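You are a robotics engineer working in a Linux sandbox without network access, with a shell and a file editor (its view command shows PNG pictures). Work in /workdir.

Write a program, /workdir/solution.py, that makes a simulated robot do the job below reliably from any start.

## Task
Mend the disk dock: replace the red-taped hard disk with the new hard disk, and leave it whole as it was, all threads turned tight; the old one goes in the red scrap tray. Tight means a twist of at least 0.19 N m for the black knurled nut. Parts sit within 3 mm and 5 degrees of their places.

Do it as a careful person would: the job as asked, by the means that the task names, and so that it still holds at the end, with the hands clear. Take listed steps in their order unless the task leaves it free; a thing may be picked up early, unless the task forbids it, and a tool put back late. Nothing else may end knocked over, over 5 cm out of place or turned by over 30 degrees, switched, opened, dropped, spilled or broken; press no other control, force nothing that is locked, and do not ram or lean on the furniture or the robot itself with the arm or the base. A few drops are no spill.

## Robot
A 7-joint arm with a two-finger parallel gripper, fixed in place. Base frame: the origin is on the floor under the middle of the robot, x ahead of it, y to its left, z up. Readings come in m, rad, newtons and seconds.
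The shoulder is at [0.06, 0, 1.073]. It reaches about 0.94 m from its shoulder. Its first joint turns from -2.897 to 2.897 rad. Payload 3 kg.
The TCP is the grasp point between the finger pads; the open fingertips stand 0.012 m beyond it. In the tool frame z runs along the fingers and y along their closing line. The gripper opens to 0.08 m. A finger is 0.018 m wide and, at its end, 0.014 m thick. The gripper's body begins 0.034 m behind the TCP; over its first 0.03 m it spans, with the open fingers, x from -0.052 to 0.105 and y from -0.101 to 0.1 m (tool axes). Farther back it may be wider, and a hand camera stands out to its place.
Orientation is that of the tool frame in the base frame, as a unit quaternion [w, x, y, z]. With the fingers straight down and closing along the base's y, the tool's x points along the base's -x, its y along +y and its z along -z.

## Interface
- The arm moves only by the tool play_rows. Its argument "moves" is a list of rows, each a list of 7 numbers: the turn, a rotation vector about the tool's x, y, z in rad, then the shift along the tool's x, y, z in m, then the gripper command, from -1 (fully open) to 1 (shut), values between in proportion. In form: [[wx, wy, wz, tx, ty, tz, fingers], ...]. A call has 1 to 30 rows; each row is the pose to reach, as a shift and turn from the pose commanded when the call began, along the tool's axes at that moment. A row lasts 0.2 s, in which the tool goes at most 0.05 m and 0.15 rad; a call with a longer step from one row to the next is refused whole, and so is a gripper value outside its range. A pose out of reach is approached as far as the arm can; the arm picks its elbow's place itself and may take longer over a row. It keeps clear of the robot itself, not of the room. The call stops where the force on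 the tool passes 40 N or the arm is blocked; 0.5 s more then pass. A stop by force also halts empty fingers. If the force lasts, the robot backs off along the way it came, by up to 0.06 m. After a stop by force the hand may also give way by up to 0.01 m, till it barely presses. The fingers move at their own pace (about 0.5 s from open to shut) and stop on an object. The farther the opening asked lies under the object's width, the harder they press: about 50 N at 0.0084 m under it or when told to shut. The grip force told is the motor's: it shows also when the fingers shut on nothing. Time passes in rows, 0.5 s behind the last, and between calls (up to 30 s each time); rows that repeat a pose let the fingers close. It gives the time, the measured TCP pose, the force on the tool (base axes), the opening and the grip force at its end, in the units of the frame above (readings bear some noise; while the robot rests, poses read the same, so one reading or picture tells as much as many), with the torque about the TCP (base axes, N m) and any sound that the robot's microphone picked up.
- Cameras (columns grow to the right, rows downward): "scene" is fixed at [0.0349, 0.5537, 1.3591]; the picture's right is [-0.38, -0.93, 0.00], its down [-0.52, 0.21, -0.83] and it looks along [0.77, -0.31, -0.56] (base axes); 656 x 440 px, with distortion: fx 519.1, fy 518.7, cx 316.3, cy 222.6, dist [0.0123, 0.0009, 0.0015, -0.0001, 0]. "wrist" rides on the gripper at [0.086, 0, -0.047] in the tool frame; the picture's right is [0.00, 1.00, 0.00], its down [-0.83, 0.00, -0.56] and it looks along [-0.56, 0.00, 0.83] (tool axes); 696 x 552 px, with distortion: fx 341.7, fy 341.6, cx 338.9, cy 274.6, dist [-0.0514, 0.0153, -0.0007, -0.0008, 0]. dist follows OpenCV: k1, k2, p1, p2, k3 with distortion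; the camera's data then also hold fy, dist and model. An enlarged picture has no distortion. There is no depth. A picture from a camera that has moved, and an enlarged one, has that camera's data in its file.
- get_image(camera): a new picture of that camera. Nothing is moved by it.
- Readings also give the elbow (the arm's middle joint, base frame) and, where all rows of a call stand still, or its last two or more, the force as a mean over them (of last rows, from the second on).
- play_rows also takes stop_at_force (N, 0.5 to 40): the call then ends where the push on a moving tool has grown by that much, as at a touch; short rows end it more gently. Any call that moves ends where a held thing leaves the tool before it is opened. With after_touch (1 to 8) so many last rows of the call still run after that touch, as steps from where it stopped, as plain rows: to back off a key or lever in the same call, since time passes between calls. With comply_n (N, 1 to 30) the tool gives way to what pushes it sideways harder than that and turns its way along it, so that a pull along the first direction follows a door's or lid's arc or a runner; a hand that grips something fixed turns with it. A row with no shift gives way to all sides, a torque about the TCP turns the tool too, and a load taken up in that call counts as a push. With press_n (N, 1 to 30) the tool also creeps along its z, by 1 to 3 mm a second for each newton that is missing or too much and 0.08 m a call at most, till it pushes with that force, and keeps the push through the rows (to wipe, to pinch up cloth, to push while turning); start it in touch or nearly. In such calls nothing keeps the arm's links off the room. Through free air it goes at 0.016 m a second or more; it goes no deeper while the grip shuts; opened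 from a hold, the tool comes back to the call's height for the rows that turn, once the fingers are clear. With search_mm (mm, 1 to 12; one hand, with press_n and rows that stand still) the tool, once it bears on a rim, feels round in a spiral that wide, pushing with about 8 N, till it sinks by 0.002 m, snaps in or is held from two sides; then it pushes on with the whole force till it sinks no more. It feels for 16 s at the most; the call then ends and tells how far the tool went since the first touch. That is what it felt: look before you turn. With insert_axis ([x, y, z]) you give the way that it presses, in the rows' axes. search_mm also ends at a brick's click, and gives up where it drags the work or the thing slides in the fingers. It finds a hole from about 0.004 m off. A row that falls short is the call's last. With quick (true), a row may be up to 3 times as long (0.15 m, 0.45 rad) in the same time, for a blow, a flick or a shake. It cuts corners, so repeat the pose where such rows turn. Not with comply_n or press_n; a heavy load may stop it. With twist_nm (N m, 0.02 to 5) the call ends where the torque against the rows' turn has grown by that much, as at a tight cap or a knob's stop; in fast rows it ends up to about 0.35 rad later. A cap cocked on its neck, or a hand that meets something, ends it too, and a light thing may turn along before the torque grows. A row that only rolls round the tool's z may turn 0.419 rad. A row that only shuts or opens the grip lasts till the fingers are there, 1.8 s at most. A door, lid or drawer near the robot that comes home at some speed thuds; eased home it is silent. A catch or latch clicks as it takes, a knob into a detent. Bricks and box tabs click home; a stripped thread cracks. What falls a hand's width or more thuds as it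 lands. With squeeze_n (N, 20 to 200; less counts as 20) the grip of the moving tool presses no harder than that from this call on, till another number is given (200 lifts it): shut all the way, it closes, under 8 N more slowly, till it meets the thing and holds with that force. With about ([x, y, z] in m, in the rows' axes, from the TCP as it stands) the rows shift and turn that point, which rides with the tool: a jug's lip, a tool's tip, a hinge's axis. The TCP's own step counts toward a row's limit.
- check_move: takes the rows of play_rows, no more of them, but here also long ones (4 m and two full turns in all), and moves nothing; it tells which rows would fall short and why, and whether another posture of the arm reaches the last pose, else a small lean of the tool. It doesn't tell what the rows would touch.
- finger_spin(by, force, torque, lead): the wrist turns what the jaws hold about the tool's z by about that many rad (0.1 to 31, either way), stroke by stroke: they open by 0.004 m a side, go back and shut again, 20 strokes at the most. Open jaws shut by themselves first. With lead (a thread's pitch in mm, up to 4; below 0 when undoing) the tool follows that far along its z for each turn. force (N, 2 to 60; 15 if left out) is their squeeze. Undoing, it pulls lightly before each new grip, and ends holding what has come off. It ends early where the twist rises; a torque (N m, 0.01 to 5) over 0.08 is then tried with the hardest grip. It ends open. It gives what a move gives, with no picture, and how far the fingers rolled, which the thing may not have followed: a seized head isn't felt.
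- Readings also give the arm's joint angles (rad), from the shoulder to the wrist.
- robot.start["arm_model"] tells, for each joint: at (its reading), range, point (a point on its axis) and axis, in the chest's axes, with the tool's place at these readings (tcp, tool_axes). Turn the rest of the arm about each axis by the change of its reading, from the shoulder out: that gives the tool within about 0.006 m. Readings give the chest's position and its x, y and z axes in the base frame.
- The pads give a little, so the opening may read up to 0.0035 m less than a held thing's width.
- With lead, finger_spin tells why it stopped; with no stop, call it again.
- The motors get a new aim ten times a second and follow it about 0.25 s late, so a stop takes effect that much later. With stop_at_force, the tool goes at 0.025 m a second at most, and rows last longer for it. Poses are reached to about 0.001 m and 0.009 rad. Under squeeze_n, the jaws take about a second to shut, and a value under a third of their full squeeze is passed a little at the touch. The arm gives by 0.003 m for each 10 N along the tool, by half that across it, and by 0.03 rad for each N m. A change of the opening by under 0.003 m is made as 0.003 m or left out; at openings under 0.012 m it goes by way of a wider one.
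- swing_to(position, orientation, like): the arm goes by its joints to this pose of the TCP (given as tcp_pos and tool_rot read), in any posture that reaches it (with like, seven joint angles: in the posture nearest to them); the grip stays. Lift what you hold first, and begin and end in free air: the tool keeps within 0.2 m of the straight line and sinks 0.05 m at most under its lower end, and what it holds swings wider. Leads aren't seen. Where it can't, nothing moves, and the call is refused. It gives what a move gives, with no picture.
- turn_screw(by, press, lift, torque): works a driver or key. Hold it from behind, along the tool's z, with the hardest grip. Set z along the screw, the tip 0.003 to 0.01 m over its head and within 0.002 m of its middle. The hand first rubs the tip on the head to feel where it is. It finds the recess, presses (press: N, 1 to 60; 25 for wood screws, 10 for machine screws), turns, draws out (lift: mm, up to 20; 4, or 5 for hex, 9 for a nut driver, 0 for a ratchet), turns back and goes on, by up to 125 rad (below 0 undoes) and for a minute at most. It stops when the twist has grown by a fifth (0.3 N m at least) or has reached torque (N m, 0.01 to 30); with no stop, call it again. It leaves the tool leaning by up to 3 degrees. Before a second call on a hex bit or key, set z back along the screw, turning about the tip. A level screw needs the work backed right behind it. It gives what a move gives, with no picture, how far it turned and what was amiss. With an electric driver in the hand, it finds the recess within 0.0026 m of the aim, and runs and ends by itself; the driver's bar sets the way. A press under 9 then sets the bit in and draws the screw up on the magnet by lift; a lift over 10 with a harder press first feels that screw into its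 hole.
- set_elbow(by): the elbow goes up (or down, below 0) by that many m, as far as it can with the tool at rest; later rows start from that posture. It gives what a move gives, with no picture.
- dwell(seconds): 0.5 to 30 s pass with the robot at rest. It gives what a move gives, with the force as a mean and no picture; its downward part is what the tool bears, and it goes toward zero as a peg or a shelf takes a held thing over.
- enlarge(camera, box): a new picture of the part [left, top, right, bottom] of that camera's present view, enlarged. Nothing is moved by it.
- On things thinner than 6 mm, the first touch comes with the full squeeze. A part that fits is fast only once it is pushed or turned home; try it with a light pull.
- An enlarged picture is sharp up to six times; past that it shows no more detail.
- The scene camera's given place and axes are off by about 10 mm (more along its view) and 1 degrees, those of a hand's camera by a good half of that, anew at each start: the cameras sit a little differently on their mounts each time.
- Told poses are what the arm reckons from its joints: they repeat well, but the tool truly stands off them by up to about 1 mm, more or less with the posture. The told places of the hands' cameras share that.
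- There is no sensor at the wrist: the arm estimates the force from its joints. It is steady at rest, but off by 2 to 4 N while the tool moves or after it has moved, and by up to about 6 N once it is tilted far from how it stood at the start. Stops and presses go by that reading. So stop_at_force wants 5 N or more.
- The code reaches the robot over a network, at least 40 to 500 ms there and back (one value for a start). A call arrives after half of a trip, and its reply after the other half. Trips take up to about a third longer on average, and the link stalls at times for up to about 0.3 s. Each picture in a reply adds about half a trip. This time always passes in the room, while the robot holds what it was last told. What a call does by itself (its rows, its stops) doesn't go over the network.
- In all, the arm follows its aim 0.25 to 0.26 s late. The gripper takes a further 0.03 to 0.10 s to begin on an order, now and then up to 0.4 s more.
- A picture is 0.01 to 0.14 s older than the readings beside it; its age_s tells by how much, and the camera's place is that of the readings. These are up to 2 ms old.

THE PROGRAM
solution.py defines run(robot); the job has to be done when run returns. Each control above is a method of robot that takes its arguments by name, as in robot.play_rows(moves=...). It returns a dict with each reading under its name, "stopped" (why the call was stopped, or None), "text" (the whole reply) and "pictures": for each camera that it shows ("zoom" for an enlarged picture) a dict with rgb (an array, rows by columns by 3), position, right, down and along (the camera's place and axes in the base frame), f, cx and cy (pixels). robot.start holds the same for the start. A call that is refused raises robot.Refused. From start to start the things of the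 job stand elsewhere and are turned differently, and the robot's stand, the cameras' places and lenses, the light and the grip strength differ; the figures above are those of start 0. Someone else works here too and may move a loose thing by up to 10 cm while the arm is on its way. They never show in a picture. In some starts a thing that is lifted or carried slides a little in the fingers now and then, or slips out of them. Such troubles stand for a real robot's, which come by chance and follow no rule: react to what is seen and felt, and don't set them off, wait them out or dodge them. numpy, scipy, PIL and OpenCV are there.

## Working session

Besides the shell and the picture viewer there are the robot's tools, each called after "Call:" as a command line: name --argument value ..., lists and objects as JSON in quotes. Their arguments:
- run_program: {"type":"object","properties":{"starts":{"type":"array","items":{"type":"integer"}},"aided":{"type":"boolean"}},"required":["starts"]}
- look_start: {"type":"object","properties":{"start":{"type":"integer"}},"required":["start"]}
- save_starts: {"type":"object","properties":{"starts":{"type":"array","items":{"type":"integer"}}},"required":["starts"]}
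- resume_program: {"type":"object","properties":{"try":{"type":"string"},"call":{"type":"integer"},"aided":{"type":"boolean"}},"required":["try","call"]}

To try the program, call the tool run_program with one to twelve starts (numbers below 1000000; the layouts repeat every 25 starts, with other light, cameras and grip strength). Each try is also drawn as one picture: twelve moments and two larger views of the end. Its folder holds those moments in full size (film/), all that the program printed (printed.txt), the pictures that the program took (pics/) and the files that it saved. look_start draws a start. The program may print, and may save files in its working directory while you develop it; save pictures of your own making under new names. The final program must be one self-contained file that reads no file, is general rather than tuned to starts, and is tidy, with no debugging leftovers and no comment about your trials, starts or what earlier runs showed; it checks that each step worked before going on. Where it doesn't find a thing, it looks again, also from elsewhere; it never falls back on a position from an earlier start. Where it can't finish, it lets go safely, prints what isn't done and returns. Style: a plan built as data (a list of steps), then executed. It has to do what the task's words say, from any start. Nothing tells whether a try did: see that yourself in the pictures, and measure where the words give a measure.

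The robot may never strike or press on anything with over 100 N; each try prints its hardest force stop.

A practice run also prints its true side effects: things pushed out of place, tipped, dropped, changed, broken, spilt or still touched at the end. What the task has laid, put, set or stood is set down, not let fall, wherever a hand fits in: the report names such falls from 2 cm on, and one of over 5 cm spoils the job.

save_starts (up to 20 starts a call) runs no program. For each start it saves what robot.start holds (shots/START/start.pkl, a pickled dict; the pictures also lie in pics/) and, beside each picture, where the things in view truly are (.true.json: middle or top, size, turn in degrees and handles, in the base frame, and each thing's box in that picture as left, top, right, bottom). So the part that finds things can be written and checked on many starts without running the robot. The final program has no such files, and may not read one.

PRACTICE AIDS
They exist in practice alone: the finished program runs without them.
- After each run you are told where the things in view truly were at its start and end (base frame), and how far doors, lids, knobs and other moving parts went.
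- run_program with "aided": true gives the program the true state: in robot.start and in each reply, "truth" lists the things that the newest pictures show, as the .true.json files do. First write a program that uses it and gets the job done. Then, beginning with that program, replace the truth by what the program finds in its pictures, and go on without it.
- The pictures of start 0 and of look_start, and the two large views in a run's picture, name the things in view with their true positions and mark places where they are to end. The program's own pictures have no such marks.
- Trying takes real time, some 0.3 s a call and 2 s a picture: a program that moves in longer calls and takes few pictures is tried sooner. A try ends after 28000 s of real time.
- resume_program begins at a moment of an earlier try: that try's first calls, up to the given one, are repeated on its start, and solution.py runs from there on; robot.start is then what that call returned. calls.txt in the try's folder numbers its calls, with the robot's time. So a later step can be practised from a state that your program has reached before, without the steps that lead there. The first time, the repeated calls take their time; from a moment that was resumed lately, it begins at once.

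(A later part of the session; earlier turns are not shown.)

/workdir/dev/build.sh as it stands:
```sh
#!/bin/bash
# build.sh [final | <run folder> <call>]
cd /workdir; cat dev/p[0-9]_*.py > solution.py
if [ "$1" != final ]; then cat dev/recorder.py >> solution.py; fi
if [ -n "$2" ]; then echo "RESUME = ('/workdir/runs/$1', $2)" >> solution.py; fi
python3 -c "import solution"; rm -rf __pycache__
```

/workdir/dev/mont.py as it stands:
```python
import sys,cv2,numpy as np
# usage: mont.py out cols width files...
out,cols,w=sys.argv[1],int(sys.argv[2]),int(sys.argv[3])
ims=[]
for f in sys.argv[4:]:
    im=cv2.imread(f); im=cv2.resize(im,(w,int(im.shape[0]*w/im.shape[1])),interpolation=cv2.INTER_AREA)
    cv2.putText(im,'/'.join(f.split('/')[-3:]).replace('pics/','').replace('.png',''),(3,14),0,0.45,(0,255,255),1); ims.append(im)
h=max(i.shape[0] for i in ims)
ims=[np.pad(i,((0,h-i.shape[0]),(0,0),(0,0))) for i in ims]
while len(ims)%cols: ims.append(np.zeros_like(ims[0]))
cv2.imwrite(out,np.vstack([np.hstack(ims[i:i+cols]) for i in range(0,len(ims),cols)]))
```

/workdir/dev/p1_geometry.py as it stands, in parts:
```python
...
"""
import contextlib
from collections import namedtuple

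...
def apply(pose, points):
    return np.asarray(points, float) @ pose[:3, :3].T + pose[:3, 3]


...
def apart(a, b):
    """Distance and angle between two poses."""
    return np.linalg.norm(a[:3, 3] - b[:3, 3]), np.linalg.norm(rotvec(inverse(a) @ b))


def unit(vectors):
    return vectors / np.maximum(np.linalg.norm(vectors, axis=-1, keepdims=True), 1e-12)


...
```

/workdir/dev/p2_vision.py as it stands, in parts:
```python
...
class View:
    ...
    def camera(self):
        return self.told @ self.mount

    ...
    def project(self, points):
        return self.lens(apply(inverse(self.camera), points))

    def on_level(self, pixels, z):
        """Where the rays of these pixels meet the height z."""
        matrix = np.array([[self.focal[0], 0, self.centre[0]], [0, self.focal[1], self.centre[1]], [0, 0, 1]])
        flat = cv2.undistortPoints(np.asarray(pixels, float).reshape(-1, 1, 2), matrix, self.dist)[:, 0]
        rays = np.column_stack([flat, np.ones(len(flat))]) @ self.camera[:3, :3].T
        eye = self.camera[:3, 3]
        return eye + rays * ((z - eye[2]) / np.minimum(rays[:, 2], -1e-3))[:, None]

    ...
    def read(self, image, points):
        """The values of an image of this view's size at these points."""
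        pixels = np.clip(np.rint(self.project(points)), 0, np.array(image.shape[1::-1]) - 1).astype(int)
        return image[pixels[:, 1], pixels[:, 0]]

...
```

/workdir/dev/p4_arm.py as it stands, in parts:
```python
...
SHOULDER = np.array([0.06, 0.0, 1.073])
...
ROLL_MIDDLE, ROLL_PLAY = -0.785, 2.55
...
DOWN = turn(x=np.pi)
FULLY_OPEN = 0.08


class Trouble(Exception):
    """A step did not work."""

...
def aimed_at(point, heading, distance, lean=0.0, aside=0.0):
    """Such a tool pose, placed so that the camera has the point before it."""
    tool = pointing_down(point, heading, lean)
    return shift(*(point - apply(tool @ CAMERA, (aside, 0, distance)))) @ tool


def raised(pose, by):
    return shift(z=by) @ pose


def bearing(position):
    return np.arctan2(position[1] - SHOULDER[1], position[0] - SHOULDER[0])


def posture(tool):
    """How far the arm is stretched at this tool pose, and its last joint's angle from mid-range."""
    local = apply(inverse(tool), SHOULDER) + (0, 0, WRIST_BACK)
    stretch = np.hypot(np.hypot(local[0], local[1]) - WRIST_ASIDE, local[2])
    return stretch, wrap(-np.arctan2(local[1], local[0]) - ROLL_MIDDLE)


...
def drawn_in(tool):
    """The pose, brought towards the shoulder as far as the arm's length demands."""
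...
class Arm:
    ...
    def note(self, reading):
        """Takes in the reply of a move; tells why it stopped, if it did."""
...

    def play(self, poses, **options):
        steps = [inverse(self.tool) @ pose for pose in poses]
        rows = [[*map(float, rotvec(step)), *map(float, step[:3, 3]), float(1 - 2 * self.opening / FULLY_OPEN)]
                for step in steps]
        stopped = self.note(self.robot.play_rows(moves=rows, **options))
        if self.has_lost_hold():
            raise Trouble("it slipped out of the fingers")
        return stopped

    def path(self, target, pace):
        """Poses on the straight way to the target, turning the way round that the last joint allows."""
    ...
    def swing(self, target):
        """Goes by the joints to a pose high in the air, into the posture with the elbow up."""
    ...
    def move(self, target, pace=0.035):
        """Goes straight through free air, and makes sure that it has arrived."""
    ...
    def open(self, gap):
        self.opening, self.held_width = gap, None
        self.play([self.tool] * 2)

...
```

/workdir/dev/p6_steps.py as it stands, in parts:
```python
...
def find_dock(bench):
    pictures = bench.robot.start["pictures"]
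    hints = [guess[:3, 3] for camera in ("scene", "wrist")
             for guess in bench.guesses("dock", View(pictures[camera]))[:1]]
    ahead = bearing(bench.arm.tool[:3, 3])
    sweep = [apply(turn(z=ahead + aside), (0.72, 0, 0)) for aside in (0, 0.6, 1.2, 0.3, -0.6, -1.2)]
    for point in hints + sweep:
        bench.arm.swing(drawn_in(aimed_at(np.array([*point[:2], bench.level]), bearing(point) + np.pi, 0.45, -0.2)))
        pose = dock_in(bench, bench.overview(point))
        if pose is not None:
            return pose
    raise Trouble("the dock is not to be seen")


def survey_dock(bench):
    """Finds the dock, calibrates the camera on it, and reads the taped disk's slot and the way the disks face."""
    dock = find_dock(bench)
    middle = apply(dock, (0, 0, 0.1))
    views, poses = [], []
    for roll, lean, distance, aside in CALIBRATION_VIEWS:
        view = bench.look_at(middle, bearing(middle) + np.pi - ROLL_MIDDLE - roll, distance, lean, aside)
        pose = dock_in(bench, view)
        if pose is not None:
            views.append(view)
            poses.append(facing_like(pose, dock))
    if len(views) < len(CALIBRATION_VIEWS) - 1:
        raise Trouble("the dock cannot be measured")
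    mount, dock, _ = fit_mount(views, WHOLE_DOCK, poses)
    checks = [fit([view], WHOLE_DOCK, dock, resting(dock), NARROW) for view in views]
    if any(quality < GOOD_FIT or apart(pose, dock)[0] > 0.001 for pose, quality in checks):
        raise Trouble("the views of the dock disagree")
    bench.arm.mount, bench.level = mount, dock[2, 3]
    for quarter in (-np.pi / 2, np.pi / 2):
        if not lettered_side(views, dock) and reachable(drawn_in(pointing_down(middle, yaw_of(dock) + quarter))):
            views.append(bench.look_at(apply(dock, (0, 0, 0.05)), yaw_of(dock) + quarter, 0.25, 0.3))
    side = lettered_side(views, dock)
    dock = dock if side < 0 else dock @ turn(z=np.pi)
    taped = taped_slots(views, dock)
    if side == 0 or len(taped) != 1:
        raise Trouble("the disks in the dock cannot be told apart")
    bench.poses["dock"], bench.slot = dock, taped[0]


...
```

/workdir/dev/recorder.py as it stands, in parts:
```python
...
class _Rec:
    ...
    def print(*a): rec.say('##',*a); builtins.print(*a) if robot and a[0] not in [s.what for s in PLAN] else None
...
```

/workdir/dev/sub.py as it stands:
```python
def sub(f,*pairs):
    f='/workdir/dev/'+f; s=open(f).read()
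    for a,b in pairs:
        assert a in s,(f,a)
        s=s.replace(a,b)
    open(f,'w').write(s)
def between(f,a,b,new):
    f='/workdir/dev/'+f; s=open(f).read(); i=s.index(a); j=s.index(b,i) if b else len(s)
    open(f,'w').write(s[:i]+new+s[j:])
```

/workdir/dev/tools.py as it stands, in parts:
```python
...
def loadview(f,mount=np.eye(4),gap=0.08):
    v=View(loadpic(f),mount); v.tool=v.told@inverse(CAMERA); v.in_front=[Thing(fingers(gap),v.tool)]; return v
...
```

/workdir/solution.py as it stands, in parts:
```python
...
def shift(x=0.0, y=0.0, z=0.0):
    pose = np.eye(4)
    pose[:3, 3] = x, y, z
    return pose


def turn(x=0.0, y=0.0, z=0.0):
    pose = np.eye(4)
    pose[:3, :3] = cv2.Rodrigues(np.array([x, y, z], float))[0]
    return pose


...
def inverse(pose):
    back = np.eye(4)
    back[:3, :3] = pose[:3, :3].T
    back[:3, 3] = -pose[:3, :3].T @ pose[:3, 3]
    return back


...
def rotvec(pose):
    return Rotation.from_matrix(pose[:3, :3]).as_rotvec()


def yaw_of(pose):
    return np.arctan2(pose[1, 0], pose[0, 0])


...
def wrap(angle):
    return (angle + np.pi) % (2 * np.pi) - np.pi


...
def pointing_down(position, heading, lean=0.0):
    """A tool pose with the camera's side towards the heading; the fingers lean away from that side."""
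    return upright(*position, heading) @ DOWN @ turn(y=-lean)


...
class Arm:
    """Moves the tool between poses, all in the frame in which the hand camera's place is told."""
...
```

View /workdir/dev/m.jpg

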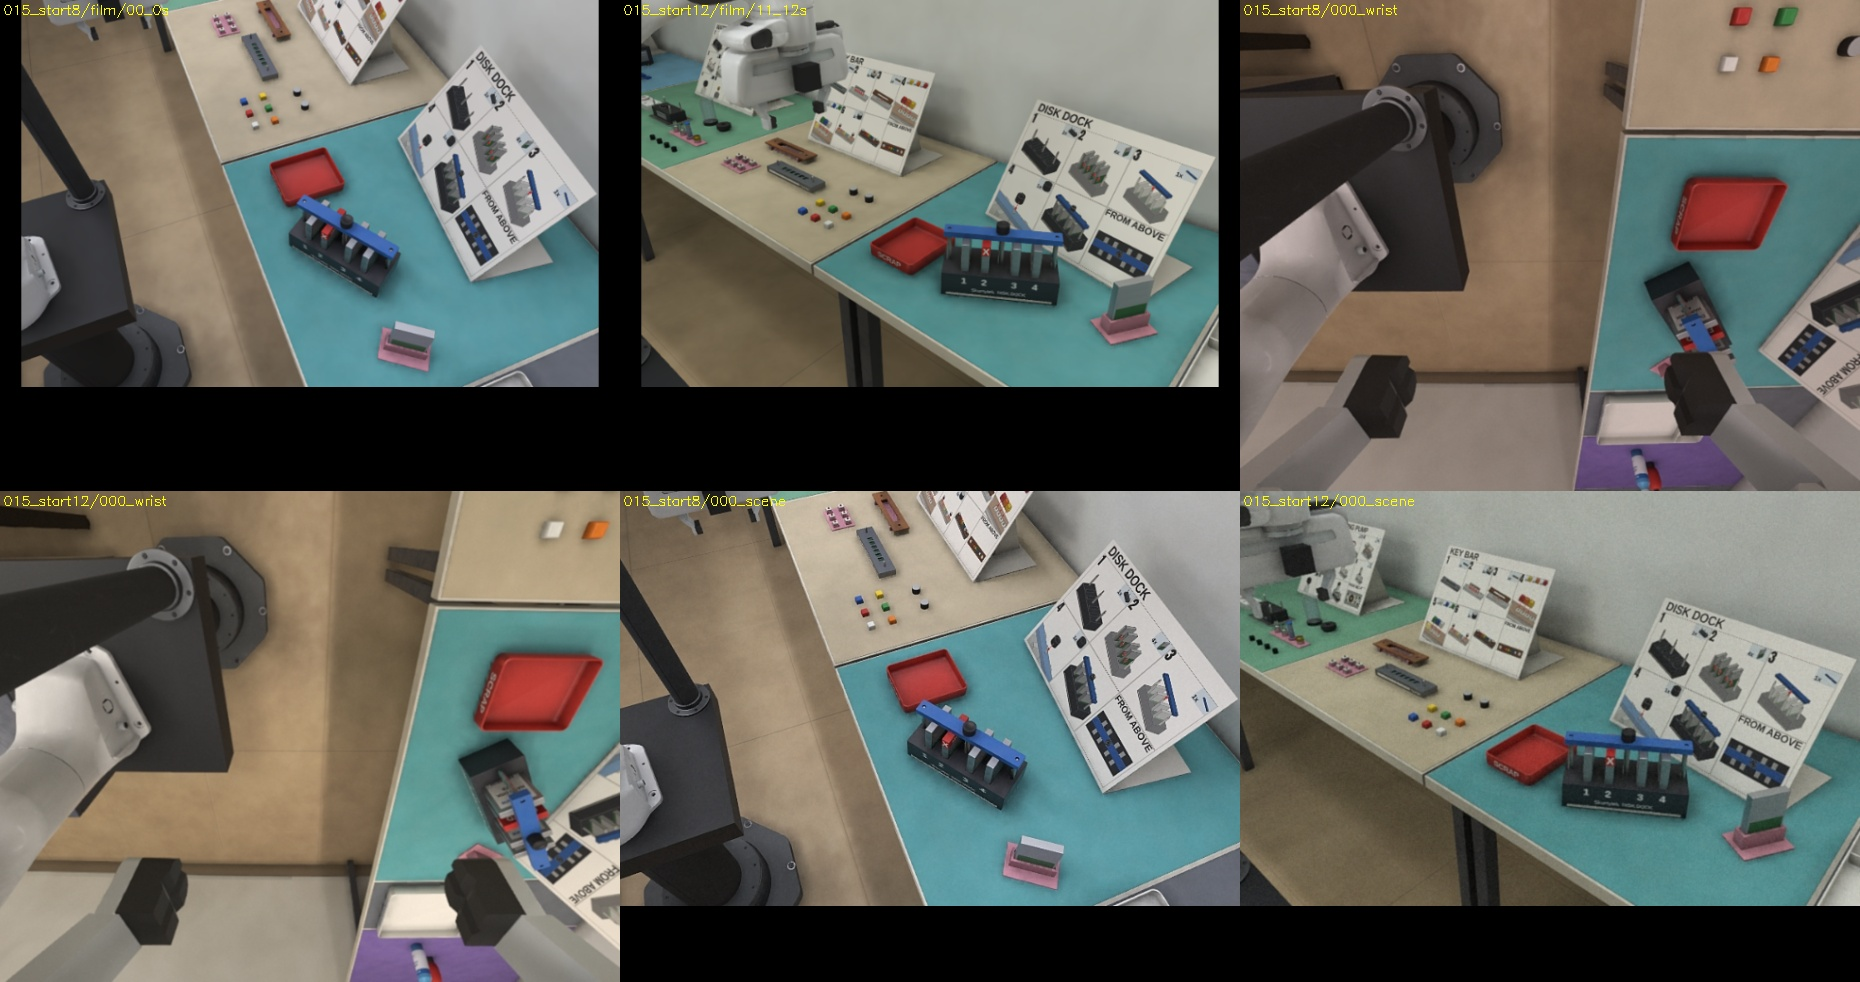

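```bash
cd /workdir && cat > /tmp/a.py <<'E'
exec(open('/workdir/dev/tools.py').read())
k=696/620
for f,px in (('015_start8/pics/000_wrist.png',[(160*k,118*k),(0,195*k)]),('015_start12/pics/000_wrist.png',[(162*k,87*k),(0,148*k)]),('015_start8/pics/000_scene.png',[(70*656/620,210*656/620),(0,95*656/620)])):
    v=loadview('/workdir/runs/'+f); p=v.on_level(px,0.745); pr(p, v.camera[:3,3], v.project(np.array([[*p[0,:2],z] for z in (0.8,0.9,1.0,1.1)])).round())
E
python3 /tmp/a.py
```

```text
[[-0.1656  0.1753  0.745 ]
 [-0.0499 -0.1246  0.745 ]] [-0.2542  0.3743  1.1932] [[ 161.  143.]
 [ 111.  171.]
 [  25.  220.]
 [-181.  330.]]
[[-0.1701  0.1779  0.745 ]
 [-0.0912 -0.0901  0.745 ]] [-0.2202  0.3637  1.1932] [[ 162.  104.]
 [ 109.  123.]
 [  11.  156.]
 [-265.  238.]]
[[-0.1823  0.1828  0.745 ]
 [-0.6434  0.0567  0.745 ]] [0.6382 0.4074 1.6653] [[ 64. 206.]
 [ 44. 173.]
 [ 21. 135.]
 [ -7.  89.]]
```

```bash
cd /workdir; python3 - <<'E'
import sys; sys.path.insert(0,'/workdir/dev')
from sub import *
between('p4_arm.py','    def swing(self','    def move(self','''    def swing(self, target):
        """Goes by the joints to a pose high in the air, into the posture with the elbow up.

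        Where the robot's own mast is in the way, the arm first goes over it.
        """
        x, y, z, w = map(float, Rotation.from_matrix(target[:3, :3]).as_quat())
        like = [float(bearing(target[:3, 3])), 0.2, 0.0, 1.8, 0.0, 1.1, float(posture(target)[1] + ROLL_MIDDLE)]
        position = [*map(float, target[:3, 3] - self.offset)]
        for _ in range(2):
            try:
                self.note(self.robot.swing_to(position=position, orientation=[w, x, y, z], like=like))
                return
            except self.robot.Refused:
                self.move(drawn_in(raised(self.tool, 0.2)))
                round_by = turn(z=wrap(bearing(target[:3, 3]) - bearing(self.tool[:3, 3])))
                self.move(shift(*SHOULDER) @ round_by @ shift(*-SHOULDER) @ self.tool)

''')
E
dev/build.sh; echo "PLAN = PLAN[:1]" >> solution.py
```

```text
(no output)
```

Call:
run_program --starts '[8,12]' --aided true

```text
start 8: the program ran to its end; ended at 11 s after 11 calls; force stops 0; side effects: none; picture: runs/016_start8/film.png
truly, at the start (base frame, m): disk dock middle [0.209, 0.671, 0.807], turned 34.0 degrees; blue hold-down bar middle [0.209, 0.671, 0.861], turned 34.0 degrees; hard disk middle [0.154, 0.635, 0.804], turned 34.0 degrees; hard disk middle [0.439, 0.699, 0.796], turned -36.0 degrees; hard disk middle [0.232, 0.687, 0.804], turned 34.0 degrees; hard disk middle [0.263, 0.708, 0.804], turned 34.0 degrees; black knurled nut middle [0.209, 0.671, 0.876], turned 34.0 degrees; red-taped hard disk middle [0.185, 0.656, 0.804], turned 34.0 degrees; red scrap tray top [-0.013, 0.676, 0.744], turned 0.0 degrees
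truly, at the end (base frame, m): disk dock middle [0.209, 0.671, 0.807], turned 34.0 degrees; blue hold-down bar middle [0.209, 0.671, 0.861], turned 34.0 degrees; hard disk middle [0.154, 0.635, 0.804], turned 34.0 degrees; hard disk middle [0.439, 0.699, 0.796], turned -36.0 degrees; hard disk middle [0.232, 0.687, 0.804], turned 34.0 degrees; hard disk middle [0.263, 0.708, 0.804], turned 34.0 degrees; black knurled nut middle [0.209, 0.671, 0.876], turned 34.0 degrees; red-taped hard disk middle [0.185, 0.656, 0.804], turned 34.0 degrees; red scrap tray top [-0.013, 0.676, 0.744], turned 0.0 degrees
CRASH Trouble('the arm does not reach where it should')

start 12: the program ran to its end; ended at 11 s after 11 calls; force stops 0; side effects: none; picture: runs/016_start12/film.png
truly, at the start (base frame, m): disk dock middle [0.197, 0.747, 0.807], turned 32.0 degrees; blue hold-down bar middle [0.197, 0.747, 0.861], turned 32.0 degrees; hard disk middle [0.142, 0.711, 0.804], turned 32.0 degrees; hard disk middle [0.432, 0.795, 0.796], turned -31.0 degrees; hard disk middle [0.221, 0.762, 0.804], turned 32.0 degrees; hard disk middle [0.253, 0.782, 0.804], turned 32.0 degrees; black knurled nut middle [0.197, 0.747, 0.876], turned 32.0 degrees; red-taped hard disk middle [0.174, 0.732, 0.804], turned 32.0 degrees; red scrap tray top [-0.013, 0.726, 0.744], turned 0.0 degrees
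truly, at the end (base frame, m): disk dock middle [0.197, 0.747, 0.807], turned 32.0 degrees; blue hold-down bar middle [0.197, 0.747, 0.861], turned 32.0 degrees; hard disk middle [0.142, 0.711, 0.804], turned 32.0 degrees; hard disk middle [0.432, 0.795, 0.796], turned -31.0 degrees; hard disk middle [0.221, 0.762, 0.804], turned 32.0 degrees; hard disk middle [0.253, 0.782, 0.804], turned 32.0 degrees; black knurled nut middle [0.197, 0.747, 0.876], turned 32.0 degrees; red-taped hard disk middle [0.174, 0.732, 0.804], turned 32.0 degrees; red scrap tray top [-0.013, 0.726, 0.744], turned 0.0 degrees
CRASH Trouble('the arm does not reach where it should')
```

```bash
cd /workdir && cat > dev/first.py <<'E'
import pickle,sys
for s in sys.argv[2:]:
    L=pickle.load(open(f'/workdir/runs/{s}/rec.pkl','rb'))
    for n,k,r in L[:int(sys.argv[1])]:
        if 'tcp_pos' in r: print(n,r['tcp_pos'],r['joint angles'],r['elbow'],[l[44:] for l in r['text'].split('\n') if 'reach' in l or 'elbow ' in l])
        else: print(n,r.get('refused'))
E
python3 dev/first.py 6 016_start8 016_start12
```

```text
start [-0.17, 0.3735, 1.1459] [1.049, -0.642, 0.871, 2.246, 0.487, 1.37, 1.703] [-0.0682, -0.0959, 1.3579] []
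swing_to it found no way there; nothing moved
play_rows [-0.1694, 0.3737, 1.2571] [0.466, -1.063, 0.89, 1.901, 0.817, 1.943, 1.375] [-0.193, -0.055, 1.272] ["an: row 4 (row 4: the arm would meet the robot's body; short by 0.022 m and 0.0 rad)"]
set_elbow [-0.1698, 0.3736, 1.2567] [0.466, -1.065, 0.89, 1.901, 0.819, 1.943, 1.375] [-0.193, -0.055, 1.272] ['an: row 1']
play_rows [-0.1698, 0.3736, 1.2567] [0.466, -1.065, 0.89, 1.901, 0.819, 1.943, 1.375] [-0.193, -0.055, 1.272] ["an: row 1 (row 1: the arm would meet the robot's body; short by 0.03 m and 0.0 rad)"]
set_elbow [-0.1698, 0.3736, 1.2568] [0.466, -1.065, 0.89, 1.901, 0.819, 1.943, 1.375] [-0.193, -0.055, 1.272] ['an: row 1']
start [-0.1347, 0.3654, 1.1462] [0.969, -0.766, 0.85, 2.306, 0.555, 1.426, 1.566] [-0.0929, -0.1131, 1.3381] []
swing_to it found no way there; nothing moved
play_rows [-0.1344, 0.3654, 1.2589] [0.609, -0.951, 0.84, 1.979, 0.681, 1.84, 1.396] [-0.16, -0.0782, 1.301] ["an: row 4 (row 4: the arm would meet the robot's body; short by 0.021 m and 0.0 rad)"]
set_elbow [-0.1344, 0.3654, 1.2586] [0.609, -0.951, 0.841, 1.981, 0.681, 1.84, 1.396] [-0.16, -0.0782, 1.301] ['an: row 1']
play_rows [-0.1344, 0.3654, 1.2586] [0.609, -0.951, 0.841, 1.981, 0.681, 1.84, 1.396] [-0.16, -0.0782, 1.301] ["an: row 1 (row 1: the arm would meet the robot's body; short by 0.029 m and 0.0 rad)"]
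set_elbow [-0.1344, 0.3654, 1.2586] [0.609, -0.951, 0.841, 1.981, 0.681, 1.84, 1.396] [-0.16, -0.0782, 1.301] ['an: row 1']
```

```bash
cd /workdir; ls shots/13 shots/13/pics; python3 dev/mont.py dev/m.jpg 3 620 shots/13/pics/*scene.png shots/20/pics/*scene.png shots/1/pics/*scene.png shots/11/pics/*scene.png shots/16/pics/*scene.png shots/21/pics/*scene.png
```

```text
shots/13:
pics
start.pkl

shots/13/pics:
000_scene.json
000_scene.png
000_scene.true.json
000_wrist.json
000_wrist.png
000_wrist.true.json
```

View /workdir/dev/m.jpg

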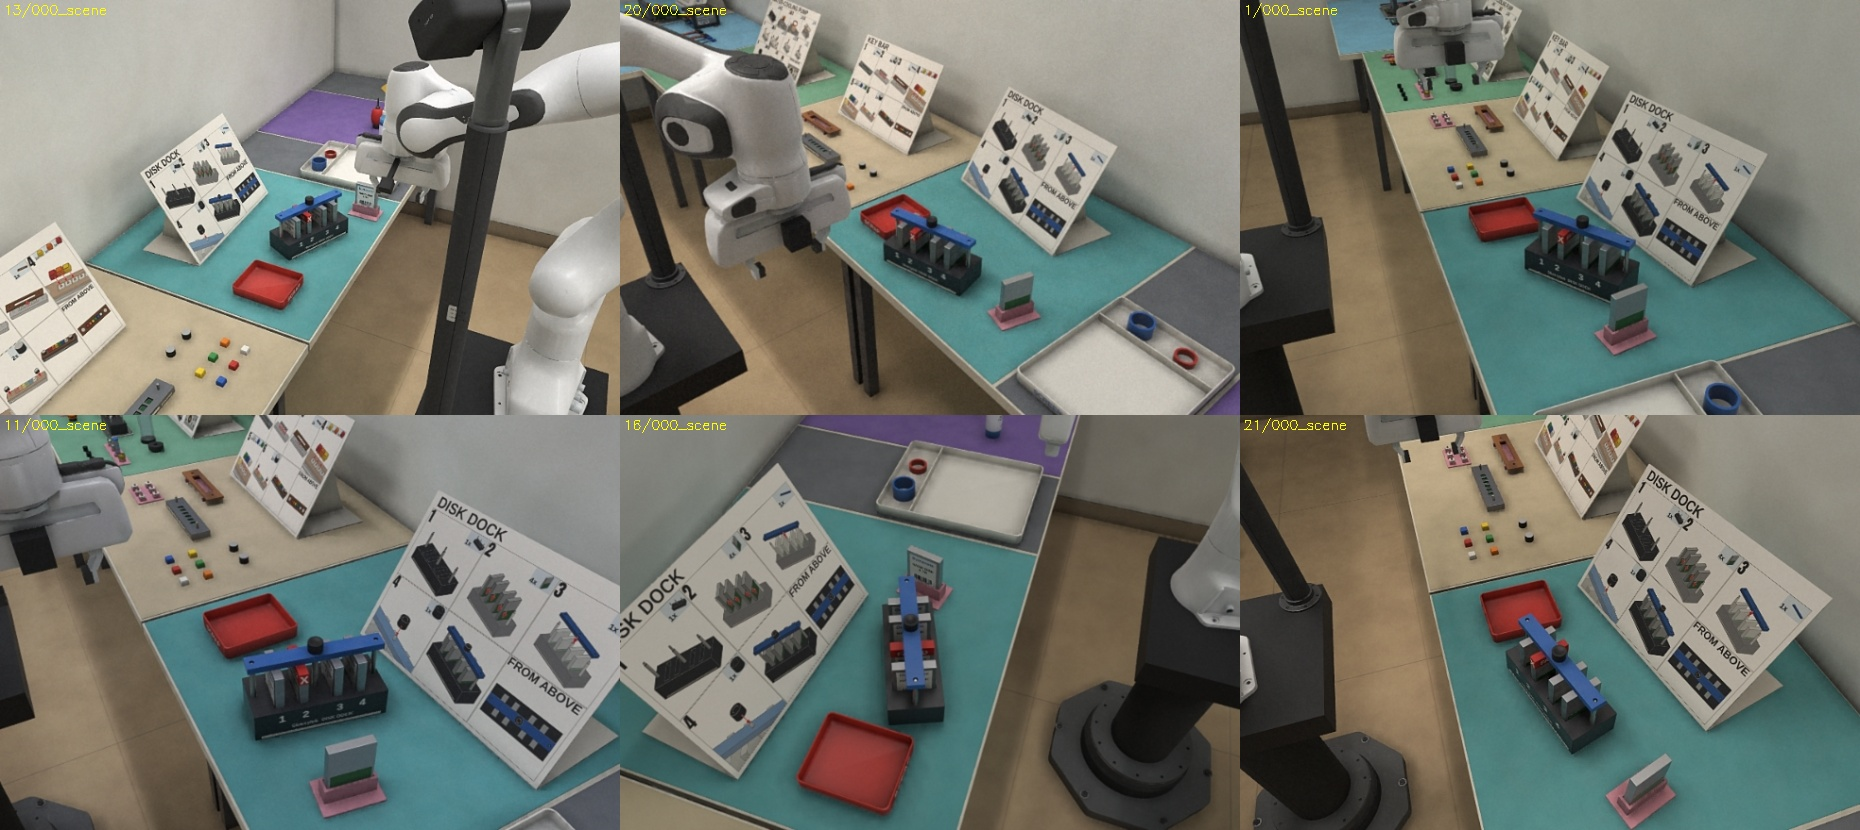

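```bash
cd /workdir && cat > /tmp/a.py <<'E'
exec(open('/workdir/dev/tools.py').read())
k=656/620
D={13:[(441,400),(485,127)],20:[(47,275),(0,165)],1:[(60,225),(15,0)],21:[(62,180),(0,50)]}
N=[];C=[]
for s,px in D.items():
    v=loadview(f'/workdir/shots/{s}/pics/000_scene.png'); c=v.camera[:3,3]; p=v.on_level(np.array(px)*k,0.745); n=unit(np.cross(p[0]-c,p[1]-c)); N.append(n); C.append(n@c); pr(s,p[0],n)
N=np.array(N);C=np.array(C)
for z in (.75,1.0,1.3,1.5):
    xy,res,_,_=np.linalg.lstsq(N[:,:2],C-N[:,2]*z,rcond=None); pr(z,xy,res)
v=loadview(f'/workdir/shots/13/pics/000_scene.png'); c=v.camera[:3,3]
for px in ((485,127),(510,30),(420,58),(410,0),(568,10)):
    p=v.on_level(np.array([px])*k,0.745)[0]; pr(px,[ (c+(p-c)*(x-c[0])/(p-c)[0]).round(3) for x in (-.17,-.05)])
E
python3 /tmp/a.py
```

```text
13 [-0.057   0.1705  0.745 ] [ 0.1354 -0.9905  0.024 ]
20 [-0.172   0.1714  0.745 ] [0.0836 0.9938 0.0728]
1 [-0.2103  0.1552  0.745 ] [-0.0913  0.9952 -0.0362]
21 [-0.1697  0.1665  0.745 ] [-0.2919  0.9555 -0.0422]
0.75 [-0.1563  0.1643] [0.0001]
1.0 [-0.2313  0.158 ] [0.]
1.3 [-0.3213  0.1503] [0.0003]
1.5 [-0.3814  0.1452] [0.0007]
(485, 127) [array([-0.17 ,  0.171,  1.416]), array([-0.05 ,  0.186,  1.364])]
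(510, 30) [array([-0.17 ,  0.164,  1.544]), array([-0.05 ,  0.178,  1.513])]
(420, 58) [array([-0.17 ,  0.269,  1.495]), array([-0.05 ,  0.3  ,  1.456])]
(410, 0) [array([-0.17 ,  0.291,  1.567]), array([-0.05 ,  0.325,  1.539])]
(568, 10) [array([-0.17 ,  0.106,  1.574]), array([-0.05 ,  0.111,  1.547])]
```

```bash
cd /workdir; cat dev/p[0-9]_*.py > solution.py; cat >> solution.py <<'E'
def run(robot):
    a=Arm(robot)
    def show(t):
        r=a.reading; print(t,r['tcp_pos'],r['joint angles'],r['elbow'],r['ft_force'],[l[44:] for l in r['text'].split('\n') if 'reach' in l])
    show('start')
    a.note(robot.set_elbow(by=0.1)); show('elbow up'); print(a.reading['text'][-420:-130])
    for d in ((0.1,0,0),(0,0,-0.1),(0,0.1,0),(0,-0.1,0),(0.1,-0.1,0),(0.3,0,0)):
        v=a.tool[:3,:3].T@d
        print(d,robot.check_move(moves=[[0,0,0,*map(float,v),-1]])['text'][:300])
    for like in ([2.1,-0.4,0,2.25,0,1.2,2.1],None):
      for d in ((0,0,0),(0.3,0.1,0)):
        try:
            a.note(robot.swing_to(position=list(np.array(a.reading['tcp_pos'])+d),orientation=a.reading['tool_rot'],**({'like':like} if like else {}))); show(f'swing {d} {like}')
        except robot.Refused as e: print(d,like,e)
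E
```

```text
(no output)
```

Call:
run_program --starts '[8,37]' --aided true

```text
start 8: the program ran to its end; ended at 4 s after 11 calls; force stops 0; side effects: none; picture: runs/017_start8/film.png
truly, at the start (base frame, m): disk dock middle [0.209, 0.671, 0.807], turned 34.0 degrees; blue hold-down bar middle [0.209, 0.671, 0.861], turned 34.0 degrees; hard disk middle [0.154, 0.635, 0.804], turned 34.0 degrees; hard disk middle [0.439, 0.699, 0.796], turned -36.0 degrees; hard disk middle [0.232, 0.687, 0.804], turned 34.0 degrees; hard disk middle [0.263, 0.708, 0.804], turned 34.0 degrees; black knurled nut middle [0.209, 0.671, 0.876], turned 34.0 degrees; red-taped hard disk middle [0.185, 0.656, 0.804], turned 34.0 degrees; red scrap tray top [-0.013, 0.676, 0.744], turned 0.0 degrees
truly, at the end (base frame, m): disk dock middle [0.209, 0.671, 0.807], turned 34.0 degrees; blue hold-down bar middle [0.209, 0.671, 0.861], turned 34.0 degrees; hard disk middle [0.154, 0.635, 0.804], turned 34.0 degrees; hard disk middle [0.439, 0.699, 0.796], turned -36.0 degrees; hard disk middle [0.232, 0.687, 0.804], turned 34.0 degrees; hard disk middle [0.263, 0.708, 0.804], turned 34.0 degrees; black knurled nut middle [0.209, 0.671, 0.876], turned 34.0 degrees; red-taped hard disk middle [0.185, 0.656, 0.804], turned 34.0 degrees; red scrap tray top [-0.013, 0.676, 0.744], turned 0.0 degrees
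start [-0.17, 0.3735, 1.1459] [1.049, -0.642, 0.871, 2.246, 0.487, 1.37, 1.703] [-0.0682, -0.0959, 1.3579] [-0.1, -0.1, -0.1] []
elbow up [-0.17, 0.3735, 1.1458] [1.094, -0.613, 0.843, 2.25, 0.456, 1.354, 1.731] [-0.058, -0.0929, 1.363] [-0.9, -0.6, 0.1] ['an: row 1']

tcp_pos: [-0.17, 0.3735, 1.1458]
tool_rot: [0.0, 0.0, 1.0, 0.0]
ft_force: [-0.9, -0.6, 0.1]
wrist_torque: [-0.03, -0.14, -0.04]
finger_gap: 0.0801
grasp_force: 0.1
joint angles: [1.094, -0.613, 0.843, 2.25, 0.456, 1.354, 1.731]
elbow: [-0.058, -0.0929, 1.363]
out of reach, approached as f
(0.1, 0, 0) every row is in reach
(0, 0, -0.1) every row is in reach
(0, 0.1, 0) every row is in reach
(0, -0.1, 0) would fall short: row 1 (row 1: the arm would meet the robot's body; short by 0.05 m and 0.0 rad; no clear posture reaches the last pose from here; it does with the tool turned by [-0.524, 0.0, 0.0] rad about the base axes)
(0.1, -0.1, 0) would fall short: row 1 (row 1: the arm would meet the robot's body; short by 0.083 m and 0.0 rad; no clear posture reaches the last pose from here; it does with the tool turned by [-0.262, 0.0, 0.0] rad about the base axes)
(0.3, 0, 0) would fall short: row 1 (row 1: the arm would meet the robot's body; short by 0.2 m and 0.0 rad; another posture of the arm reaches the last pose)
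(0, 0, 0) [2.1, -0.4, 0, 2.25, 0, 1.2, 2.1] it found no way there; nothing moved
(0.3, 0.1, 0) [2.1, -0.4, 0, 2.25, 0, 1.2, 2.1] it found no way there; nothing moved
swing (0, 0, 0) None [-0.1697, 0.3734, 1.1457] [0.75, -0.922, 1.004, 2.215, 0.738, 1.55, 1.489] [-0.1521, -0.1031, 1.2989] [0.0, -0.3, 0.8] []
(0.3, 0.1, 0) None it found no way there; nothing moved

start 37: the program ran to its end; ended at 5 s after 11 calls; force stops 0; side effects: none; picture: runs/017_start37/film.png
truly, at the start (base frame, m): disk dock middle [0.197, 0.747, 0.807], turned 32.0 degrees; blue hold-down bar middle [0.197, 0.747, 0.861], turned 32.0 degrees; hard disk middle [0.142, 0.711, 0.804], turned 32.0 degrees; hard disk middle [0.432, 0.795, 0.796], turned -31.0 degrees; hard disk middle [0.221, 0.762, 0.804], turned 32.0 degrees; hard disk middle [0.253, 0.782, 0.804], turned 32.0 degrees; black knurled nut middle [0.197, 0.747, 0.876], turned 32.0 degrees; red-taped hard disk middle [0.174, 0.732, 0.804], turned 32.0 degrees; red scrap tray top [-0.013, 0.726, 0.744], turned 0.0 degrees; white keycap middle [-0.23, 0.666, 0.746], turned 0.0 degrees; red keycap middle [-0.28, 0.666, 0.746], turned 0.0 degrees
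truly, at the end (base frame, m): disk dock middle [0.197, 0.747, 0.807], turned 32.0 degrees; blue hold-down bar middle [0.197, 0.747, 0.861], turned 32.0 degrees; hard disk middle [0.142, 0.711, 0.804], turned 32.0 degrees; hard disk middle [0.432, 0.795, 0.796], turned -31.0 degrees; hard disk middle [0.221, 0.762, 0.804], turned 32.0 degrees; hard disk middle [0.253, 0.782, 0.804], turned 32.0 degrees; black knurled nut middle [0.197, 0.747, 0.876], turned 32.0 degrees; red-taped hard disk middle [0.174, 0.732, 0.804], turned 32.0 degrees; red scrap tray top [-0.013, 0.726, 0.744], turned 0.0 degrees; white keycap middle [-0.23, 0.666, 0.746], turned 0.0 degrees; red keycap middle [-0.28, 0.666, 0.746], turned 0.0 degrees
start [-0.2084, 0.3536, 1.0492] [0.995, -0.684, 1.105, 2.398, 0.656, 1.182, 1.705] [-0.0952, -0.1031, 1.3409] [0.0, 0.0, 0.0] []
elbow up [-0.2083, 0.3538, 1.0493] [1.162, -0.527, 0.983, 2.417, 0.492, 1.091, 1.833] [-0.05, -0.082, 1.3688] [-0.1, -0.1, 0.4] ['an: row 1']
_s: 1.2
tcp_pos: [-0.2083, 0.3538, 1.0493]
tool_rot: [0.0, 0.0, 1.0, 0.0]
ft_force: [-0.1, -0.1, 0.4]
wrist_torque: [0.25, 0.06, 0.13]
finger_gap: 0.0799
grasp_force: 0.1
joint angles: [1.162, -0.527, 0.983, 2.417, 0.492, 1.091, 1.833]
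elbow: [-0.05, -0.082, 1.3688]
out of reach, approache
(0.1, 0, 0) every row is in reach
(0, 0, -0.1) every row is in reach
(0, 0.1, 0) every row is in reach
(0, -0.1, 0) would fall short: row 1 (row 1: the arm would meet the robot's body; short by 0.06 m and 0.0 rad; no clear posture reaches the last pose from here; it does with the tool turned by [0.0, -0.262, 0.0] rad about the base axes)
(0.1, -0.1, 0) would fall short: row 1 (row 1: the arm would meet the robot's body; short by 0.113 m and 0.0 rad; no clear posture reaches the last pose from here; it does with the tool turned by [0.0, 0.262, 0.0] rad about the base axes)
(0.3, 0, 0) would fall short: row 1 (row 1: the arm would meet the robot's body; short by 0.13 m and 0.0 rad; another posture of the arm reaches the last pose)
(0, 0, 0) [2.1, -0.4, 0, 2.25, 0, 1.2, 2.1] it found no way there; nothing moved
(0.3, 0.1, 0) [2.1, -0.4, 0, 2.25, 0, 1.2, 2.1] it found no way there; nothing moved
swing (0, 0, 0) None [-0.2082, 0.3543, 1.0492] [0.771, -1.037, 1.192, 2.358, 0.939, 1.436, 1.496] [-0.177, -0.124, 1.2601] [0.0, -1.2, 2.0] []
(0.3, 0.1, 0) None it found no way there; nothing moved
```

```bash
cd /workdir; cat dev/p[0-9]_*.py > solution.py; cat >> solution.py <<'E'
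def run(robot):
    import re
    a=Arm(robot)
    def polar(b,r,z,rel): return pointing_down((SHOULDER[0]+r*np.cos(b),r*np.sin(b),z),b+rel)
    b0=bearing(a.tool[:3,3]); rel0=wrap(yaw_of(a.tool)-b0); print(b0,rel0)
    for rel in (1.57,2.4,3.14):
      for bo in (2.9,3.2):
        out=[]
        for r in (0.08,0.13,0.18):
          for z in (1.15,1.22,1.3):
            W=[polar((b0+bo)/2,0.45,1.15,(rel0+rel)/2),polar(bo,0.42,z,rel),polar(bo,r,z,rel),polar(2.5,r,z,rel),polar(1.9,r,z,rel),polar(1.3,r,z,rel),polar(1.3,0.45,z,rel)]
            rows=[[*map(float,rotvec(s)),*map(float,s[:3,3]),-1] for s in (inverse(a.tool)@w for w in W)]
            t=robot.check_move(moves=rows)['text']
            out.append('OK' if 'every' in t else re.sub(r'[ ,]','',t.split('(')[0].split('row')[1]).strip('s')+('b' if 'body' in t else 'j' if 'joint' in t else 'i' if 'itself' in t else '?'))
        print(rel,bo,out)
    print(t)
E
```

```text
(no output)
```

Call:
run_program --starts '[8]' --aided true

```text
start 8: the program ran to its end; ended at 7 s after 54 calls; force stops 0; side effects: none; picture: runs/018_start8/film.png
truly, at the start (base frame, m): disk dock middle [0.209, 0.671, 0.807], turned 34.0 degrees; blue hold-down bar middle [0.209, 0.671, 0.861], turned 34.0 degrees; hard disk middle [0.154, 0.635, 0.804], turned 34.0 degrees; hard disk middle [0.439, 0.699, 0.796], turned -36.0 degrees; hard disk middle [0.232, 0.687, 0.804], turned 34.0 degrees; hard disk middle [0.263, 0.708, 0.804], turned 34.0 degrees; black knurled nut middle [0.209, 0.671, 0.876], turned 34.0 degrees; red-taped hard disk middle [0.185, 0.656, 0.804], turned 34.0 degrees; red scrap tray top [-0.013, 0.676, 0.744], turned 0.0 degrees
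truly, at the end (base frame, m): disk dock middle [0.209, 0.671, 0.807], turned 34.0 degrees; blue hold-down bar middle [0.209, 0.671, 0.861], turned 34.0 degrees; hard disk middle [0.154, 0.635, 0.804], turned 34.0 degrees; hard disk middle [0.439, 0.699, 0.796], turned -36.0 degrees; hard disk middle [0.232, 0.687, 0.804], turned 34.0 degrees; hard disk middle [0.263, 0.708, 0.804], turned 34.0 degrees; black knurled nut middle [0.209, 0.671, 0.876], turned 34.0 degrees; red-taped hard disk middle [0.185, 0.656, 0.804], turned 34.0 degrees; red scrap tray top [-0.013, 0.676, 0.744], turned 0.0 degrees
2.1184311713468458 1.02196949208758
1.57 2.9 ['3b', 'OK', 'OK', 'OK', 'OK', 'OK', '4567b', '4567b', '4567b']
1.57 3.2 ['3b', 'OK', 'OK', 'OK', 'OK', 'OK', '4567b', '4567b', '4567b']
2.4 2.9 ['34567b', '34567b', '34567b', '34567b', '34567b', '34567b', '34567b', '34567b', '34567b']
2.4 3.2 ['OK', 'OK', 'OK', 'OK', 'OK', 'OK', '567b', '567b', '4567b']
3.14 2.9 ['34567b', '34567b', '34567b', '34567b', '34567b', '34567b', '34567b', '34567b', '34567b']
3.14 3.2 ['234567j', '234567j', '234567j', '234567j', '234j', '234567j', '234567j', '234567j', '234567j']
would fall short: row 2, 3, 4, 5, 6, 7 (row 2: joint 2, 7 at its end (1 is at the shoulder); short by 0.163 m and 2.74 rad; another posture of the arm reaches the last pose)
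```

```bash
cd /workdir; python3 - <<'E'
import sys; sys.path.insert(0,'/workdir/dev')
from sub import *
between('p4_arm.py','    def swing(self','    def move(self','''    def swing(self, target):
        """Goes by the joints to a pose high in the air, into the posture with the elbow up; tells whether it could."""
        x, y, z, w = map(float, Rotation.from_matrix(target[:3, :3]).as_quat())
        like = [float(bearing(target[:3, 3])), 0.2, 0.0, 1.8, 0.0, 1.1, float(posture(target)[1] + ROLL_MIDDLE)]
        position = [*map(float, target[:3, 3] - self.offset)]
        try:
            return not self.note(self.robot.swing_to(position=position, orientation=[w, x, y, z], like=like))
        except self.robot.Refused:
            return False

    def round_mast(self):
        """Frees an arm that is behind the robot's mast; tells whether that way was open."""
        way = [pointing_down(SHOULDER + apply(turn(z=towards), (out, 0, up)), towards + np.pi / 2)
               for towards, out, up in ROUND_MAST]
        if "fall short" in self.robot.check_move(moves=self.rows(way))["text"]:
            return False
        for pose in way:
            self.move(pose)
        return True

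''')
between('p4_arm.py','    def play(self','        if self.has_lost_hold','''    def rows(self, poses):
        return [[*map(float, rotvec(step)), *map(float, step[:3, 3]), float(1 - 2 * self.opening / FULLY_OPEN)]
                for step in inverse(self.tool) @ poses]

    def play(self, poses, **options):
        stopped = self.note(self.robot.play_rows(moves=self.rows(poses), **options))
''')
sub('p4_arm.py',('FULLY_OPEN = 0.08\n','''FULLY_OPEN = 0.08
# bearing, distance and height from the shoulder: the hand passes between the shoulder and the mast
ROUND_MAST = ((2.6, 0.45, 0.08), (3.05, 0.42, 0.15), (3.05, 0.12, 0.15), (2.5, 0.12, 0.15), (1.9, 0.12, 0.15),
              (1.2, 0.12, 0.15), (1.2, 0.42, 0.1))
'''))
sub('p1_geometry.py',('import contextlib\n',''))
sub('p6_steps.py',('''        bench.arm.swing(drawn_in(aimed_at(np.array([*point[:2], bench.level]), bearing(point) + np.pi, 0.45, -0.2)))
''','''        lookout = drawn_in(aimed_at(np.array([*point[:2], bench.level]), bearing(point) + np.pi, 0.45, -0.2))
        if not bench.arm.swing(lookout) and bench.arm.round_mast():
            bench.arm.swing(lookout)
'''),
('apart(pose, dock)[0] > 0.001 for','apart(pose, dock)[0] > 0.0015 for'))
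E
dev/build.sh; echo "PLAN = PLAN[:1]" >> solution.py
```

```text
(no output)
```

Call:
run_program --starts '[8,12,37]' --aided true

```text
start 8: the program ran to its end; ended at 45 s after 27 calls; force stops 0; side effects: none; picture: runs/019_start8/film.png
truly, at the start (base frame, m): disk dock middle [0.209, 0.671, 0.807], turned 34.0 degrees; blue hold-down bar middle [0.209, 0.671, 0.861], turned 34.0 degrees; hard disk middle [0.154, 0.635, 0.804], turned 34.0 degrees; hard disk middle [0.439, 0.699, 0.796], turned -36.0 degrees; hard disk middle [0.232, 0.687, 0.804], turned 34.0 degrees; hard disk middle [0.263, 0.708, 0.804], turned 34.0 degrees; black knurled nut middle [0.209, 0.671, 0.876], turned 34.0 degrees; red-taped hard disk middle [0.185, 0.656, 0.804], turned 34.0 degrees; red scrap tray top [-0.013, 0.676, 0.744], turned 0.0 degrees
truly, at the end (base frame, m): disk dock middle [0.209, 0.671, 0.807], turned 34.0 degrees; blue hold-down bar middle [0.209, 0.671, 0.861], turned 34.0 degrees; hard disk middle [0.154, 0.635, 0.804], turned 34.0 degrees; hard disk middle [0.439, 0.699, 0.796], turned -36.0 degrees; hard disk middle [0.232, 0.687, 0.804], turned 34.0 degrees; hard disk middle [0.263, 0.708, 0.804], turned 34.0 degrees; black knurled nut middle [0.209, 0.671, 0.876], turned 34.0 degrees; red-taped hard disk middle [0.185, 0.656, 0.804], turned 34.0 degrees; red scrap tray top [-0.013, 0.676, 0.744], turned 0.0 degrees; disk holder middle [0.439, 0.699, 0.756], turned -36.0 degrees; red scrap tray middle [-0.013, 0.676, 0.755], turned 0.0 degrees; leaflet middle [0.169, 1.015, 0.873], turned -7.0 degrees

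start 12: the program ran to its end; ended at 45 s after 27 calls; force stops 0; side effects: none; picture: runs/019_start12/film.png
truly, at the start (base frame, m): disk dock middle [0.197, 0.747, 0.807], turned 32.0 degrees; blue hold-down bar middle [0.197, 0.747, 0.861], turned 32.0 degrees; hard disk middle [0.142, 0.711, 0.804], turned 32.0 degrees; hard disk middle [0.432, 0.795, 0.796], turned -31.0 degrees; hard disk middle [0.221, 0.762, 0.804], turned 32.0 degrees; hard disk middle [0.253, 0.782, 0.804], turned 32.0 degrees; black knurled nut middle [0.197, 0.747, 0.876], turned 32.0 degrees; red-taped hard disk middle [0.174, 0.732, 0.804], turned 32.0 degrees; red scrap tray top [-0.013, 0.726, 0.744], turned 0.0 degrees
truly, at the end (base frame, m): disk dock middle [0.197, 0.747, 0.807], turned 32.0 degrees; blue hold-down bar middle [0.197, 0.747, 0.861], turned 32.0 degrees; hard disk middle [0.142, 0.711, 0.804], turned 32.0 degrees; hard disk middle [0.432, 0.795, 0.796], turned -31.0 degrees; hard disk middle [0.221, 0.762, 0.804], turned 32.0 degrees; hard disk middle [0.253, 0.782, 0.804], turned 32.0 degrees; black knurled nut middle [0.197, 0.747, 0.876], turned 32.0 degrees; red-taped hard disk middle [0.174, 0.732, 0.804], turned 32.0 degrees; red scrap tray top [-0.013, 0.726, 0.744], turned 0.0 degrees; leaflet middle [0.241, 1.008, 0.873], turned -11.0 degrees; disk holder middle [0.432, 0.795, 0.756], turned -31.0 degrees; red scrap tray middle [-0.013, 0.726, 0.755], turned 0.0 degrees

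start 37: the program ran to its end; ended at 46 s after 27 calls; force stops 0; side effects: none; picture: runs/019_start37/film.png
truly, at the start (base frame, m): disk dock middle [0.197, 0.747, 0.807], turned 32.0 degrees; blue hold-down bar middle [0.197, 0.747, 0.861], turned 32.0 degrees; hard disk middle [0.142, 0.711, 0.804], turned 32.0 degrees; hard disk middle [0.432, 0.795, 0.796], turned -31.0 degrees; hard disk middle [0.221, 0.762, 0.804], turned 32.0 degrees; hard disk middle [0.253, 0.782, 0.804], turned 32.0 degrees; black knurled nut middle [0.197, 0.747, 0.876], turned 32.0 degrees; red-taped hard disk middle [0.174, 0.732, 0.804], turned 32.0 degrees; red scrap tray top [-0.013, 0.726, 0.744], turned 0.0 degrees; white keycap middle [-0.23, 0.666, 0.746], turned 0.0 degrees; red keycap middle [-0.28, 0.666, 0.746], turned 0.0 degrees
truly, at the end (base frame, m): disk dock middle [0.197, 0.747, 0.807], turned 32.0 degrees; blue hold-down bar middle [0.197, 0.747, 0.861], turned 32.0 degrees; hard disk middle [0.142, 0.711, 0.804], turned 32.0 degrees; hard disk middle [0.432, 0.795, 0.796], turned -31.0 degrees; hard disk middle [0.221, 0.762, 0.804], turned 32.0 degrees; hard disk middle [0.253, 0.782, 0.804], turned 32.0 degrees; black knurled nut middle [0.197, 0.747, 0.876], turned 32.0 degrees; red-taped hard disk middle [0.174, 0.732, 0.804], turned 32.0 degrees; red scrap tray top [-0.013, 0.726, 0.744], turned 0.0 degrees; leaflet middle [0.241, 1.008, 0.873], turned -11.0 degrees; disk holder middle [0.432, 0.795, 0.756], turned -31.0 degrees; red scrap tray middle [-0.013, 0.726, 0.755], turned 0.0 degrees
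```

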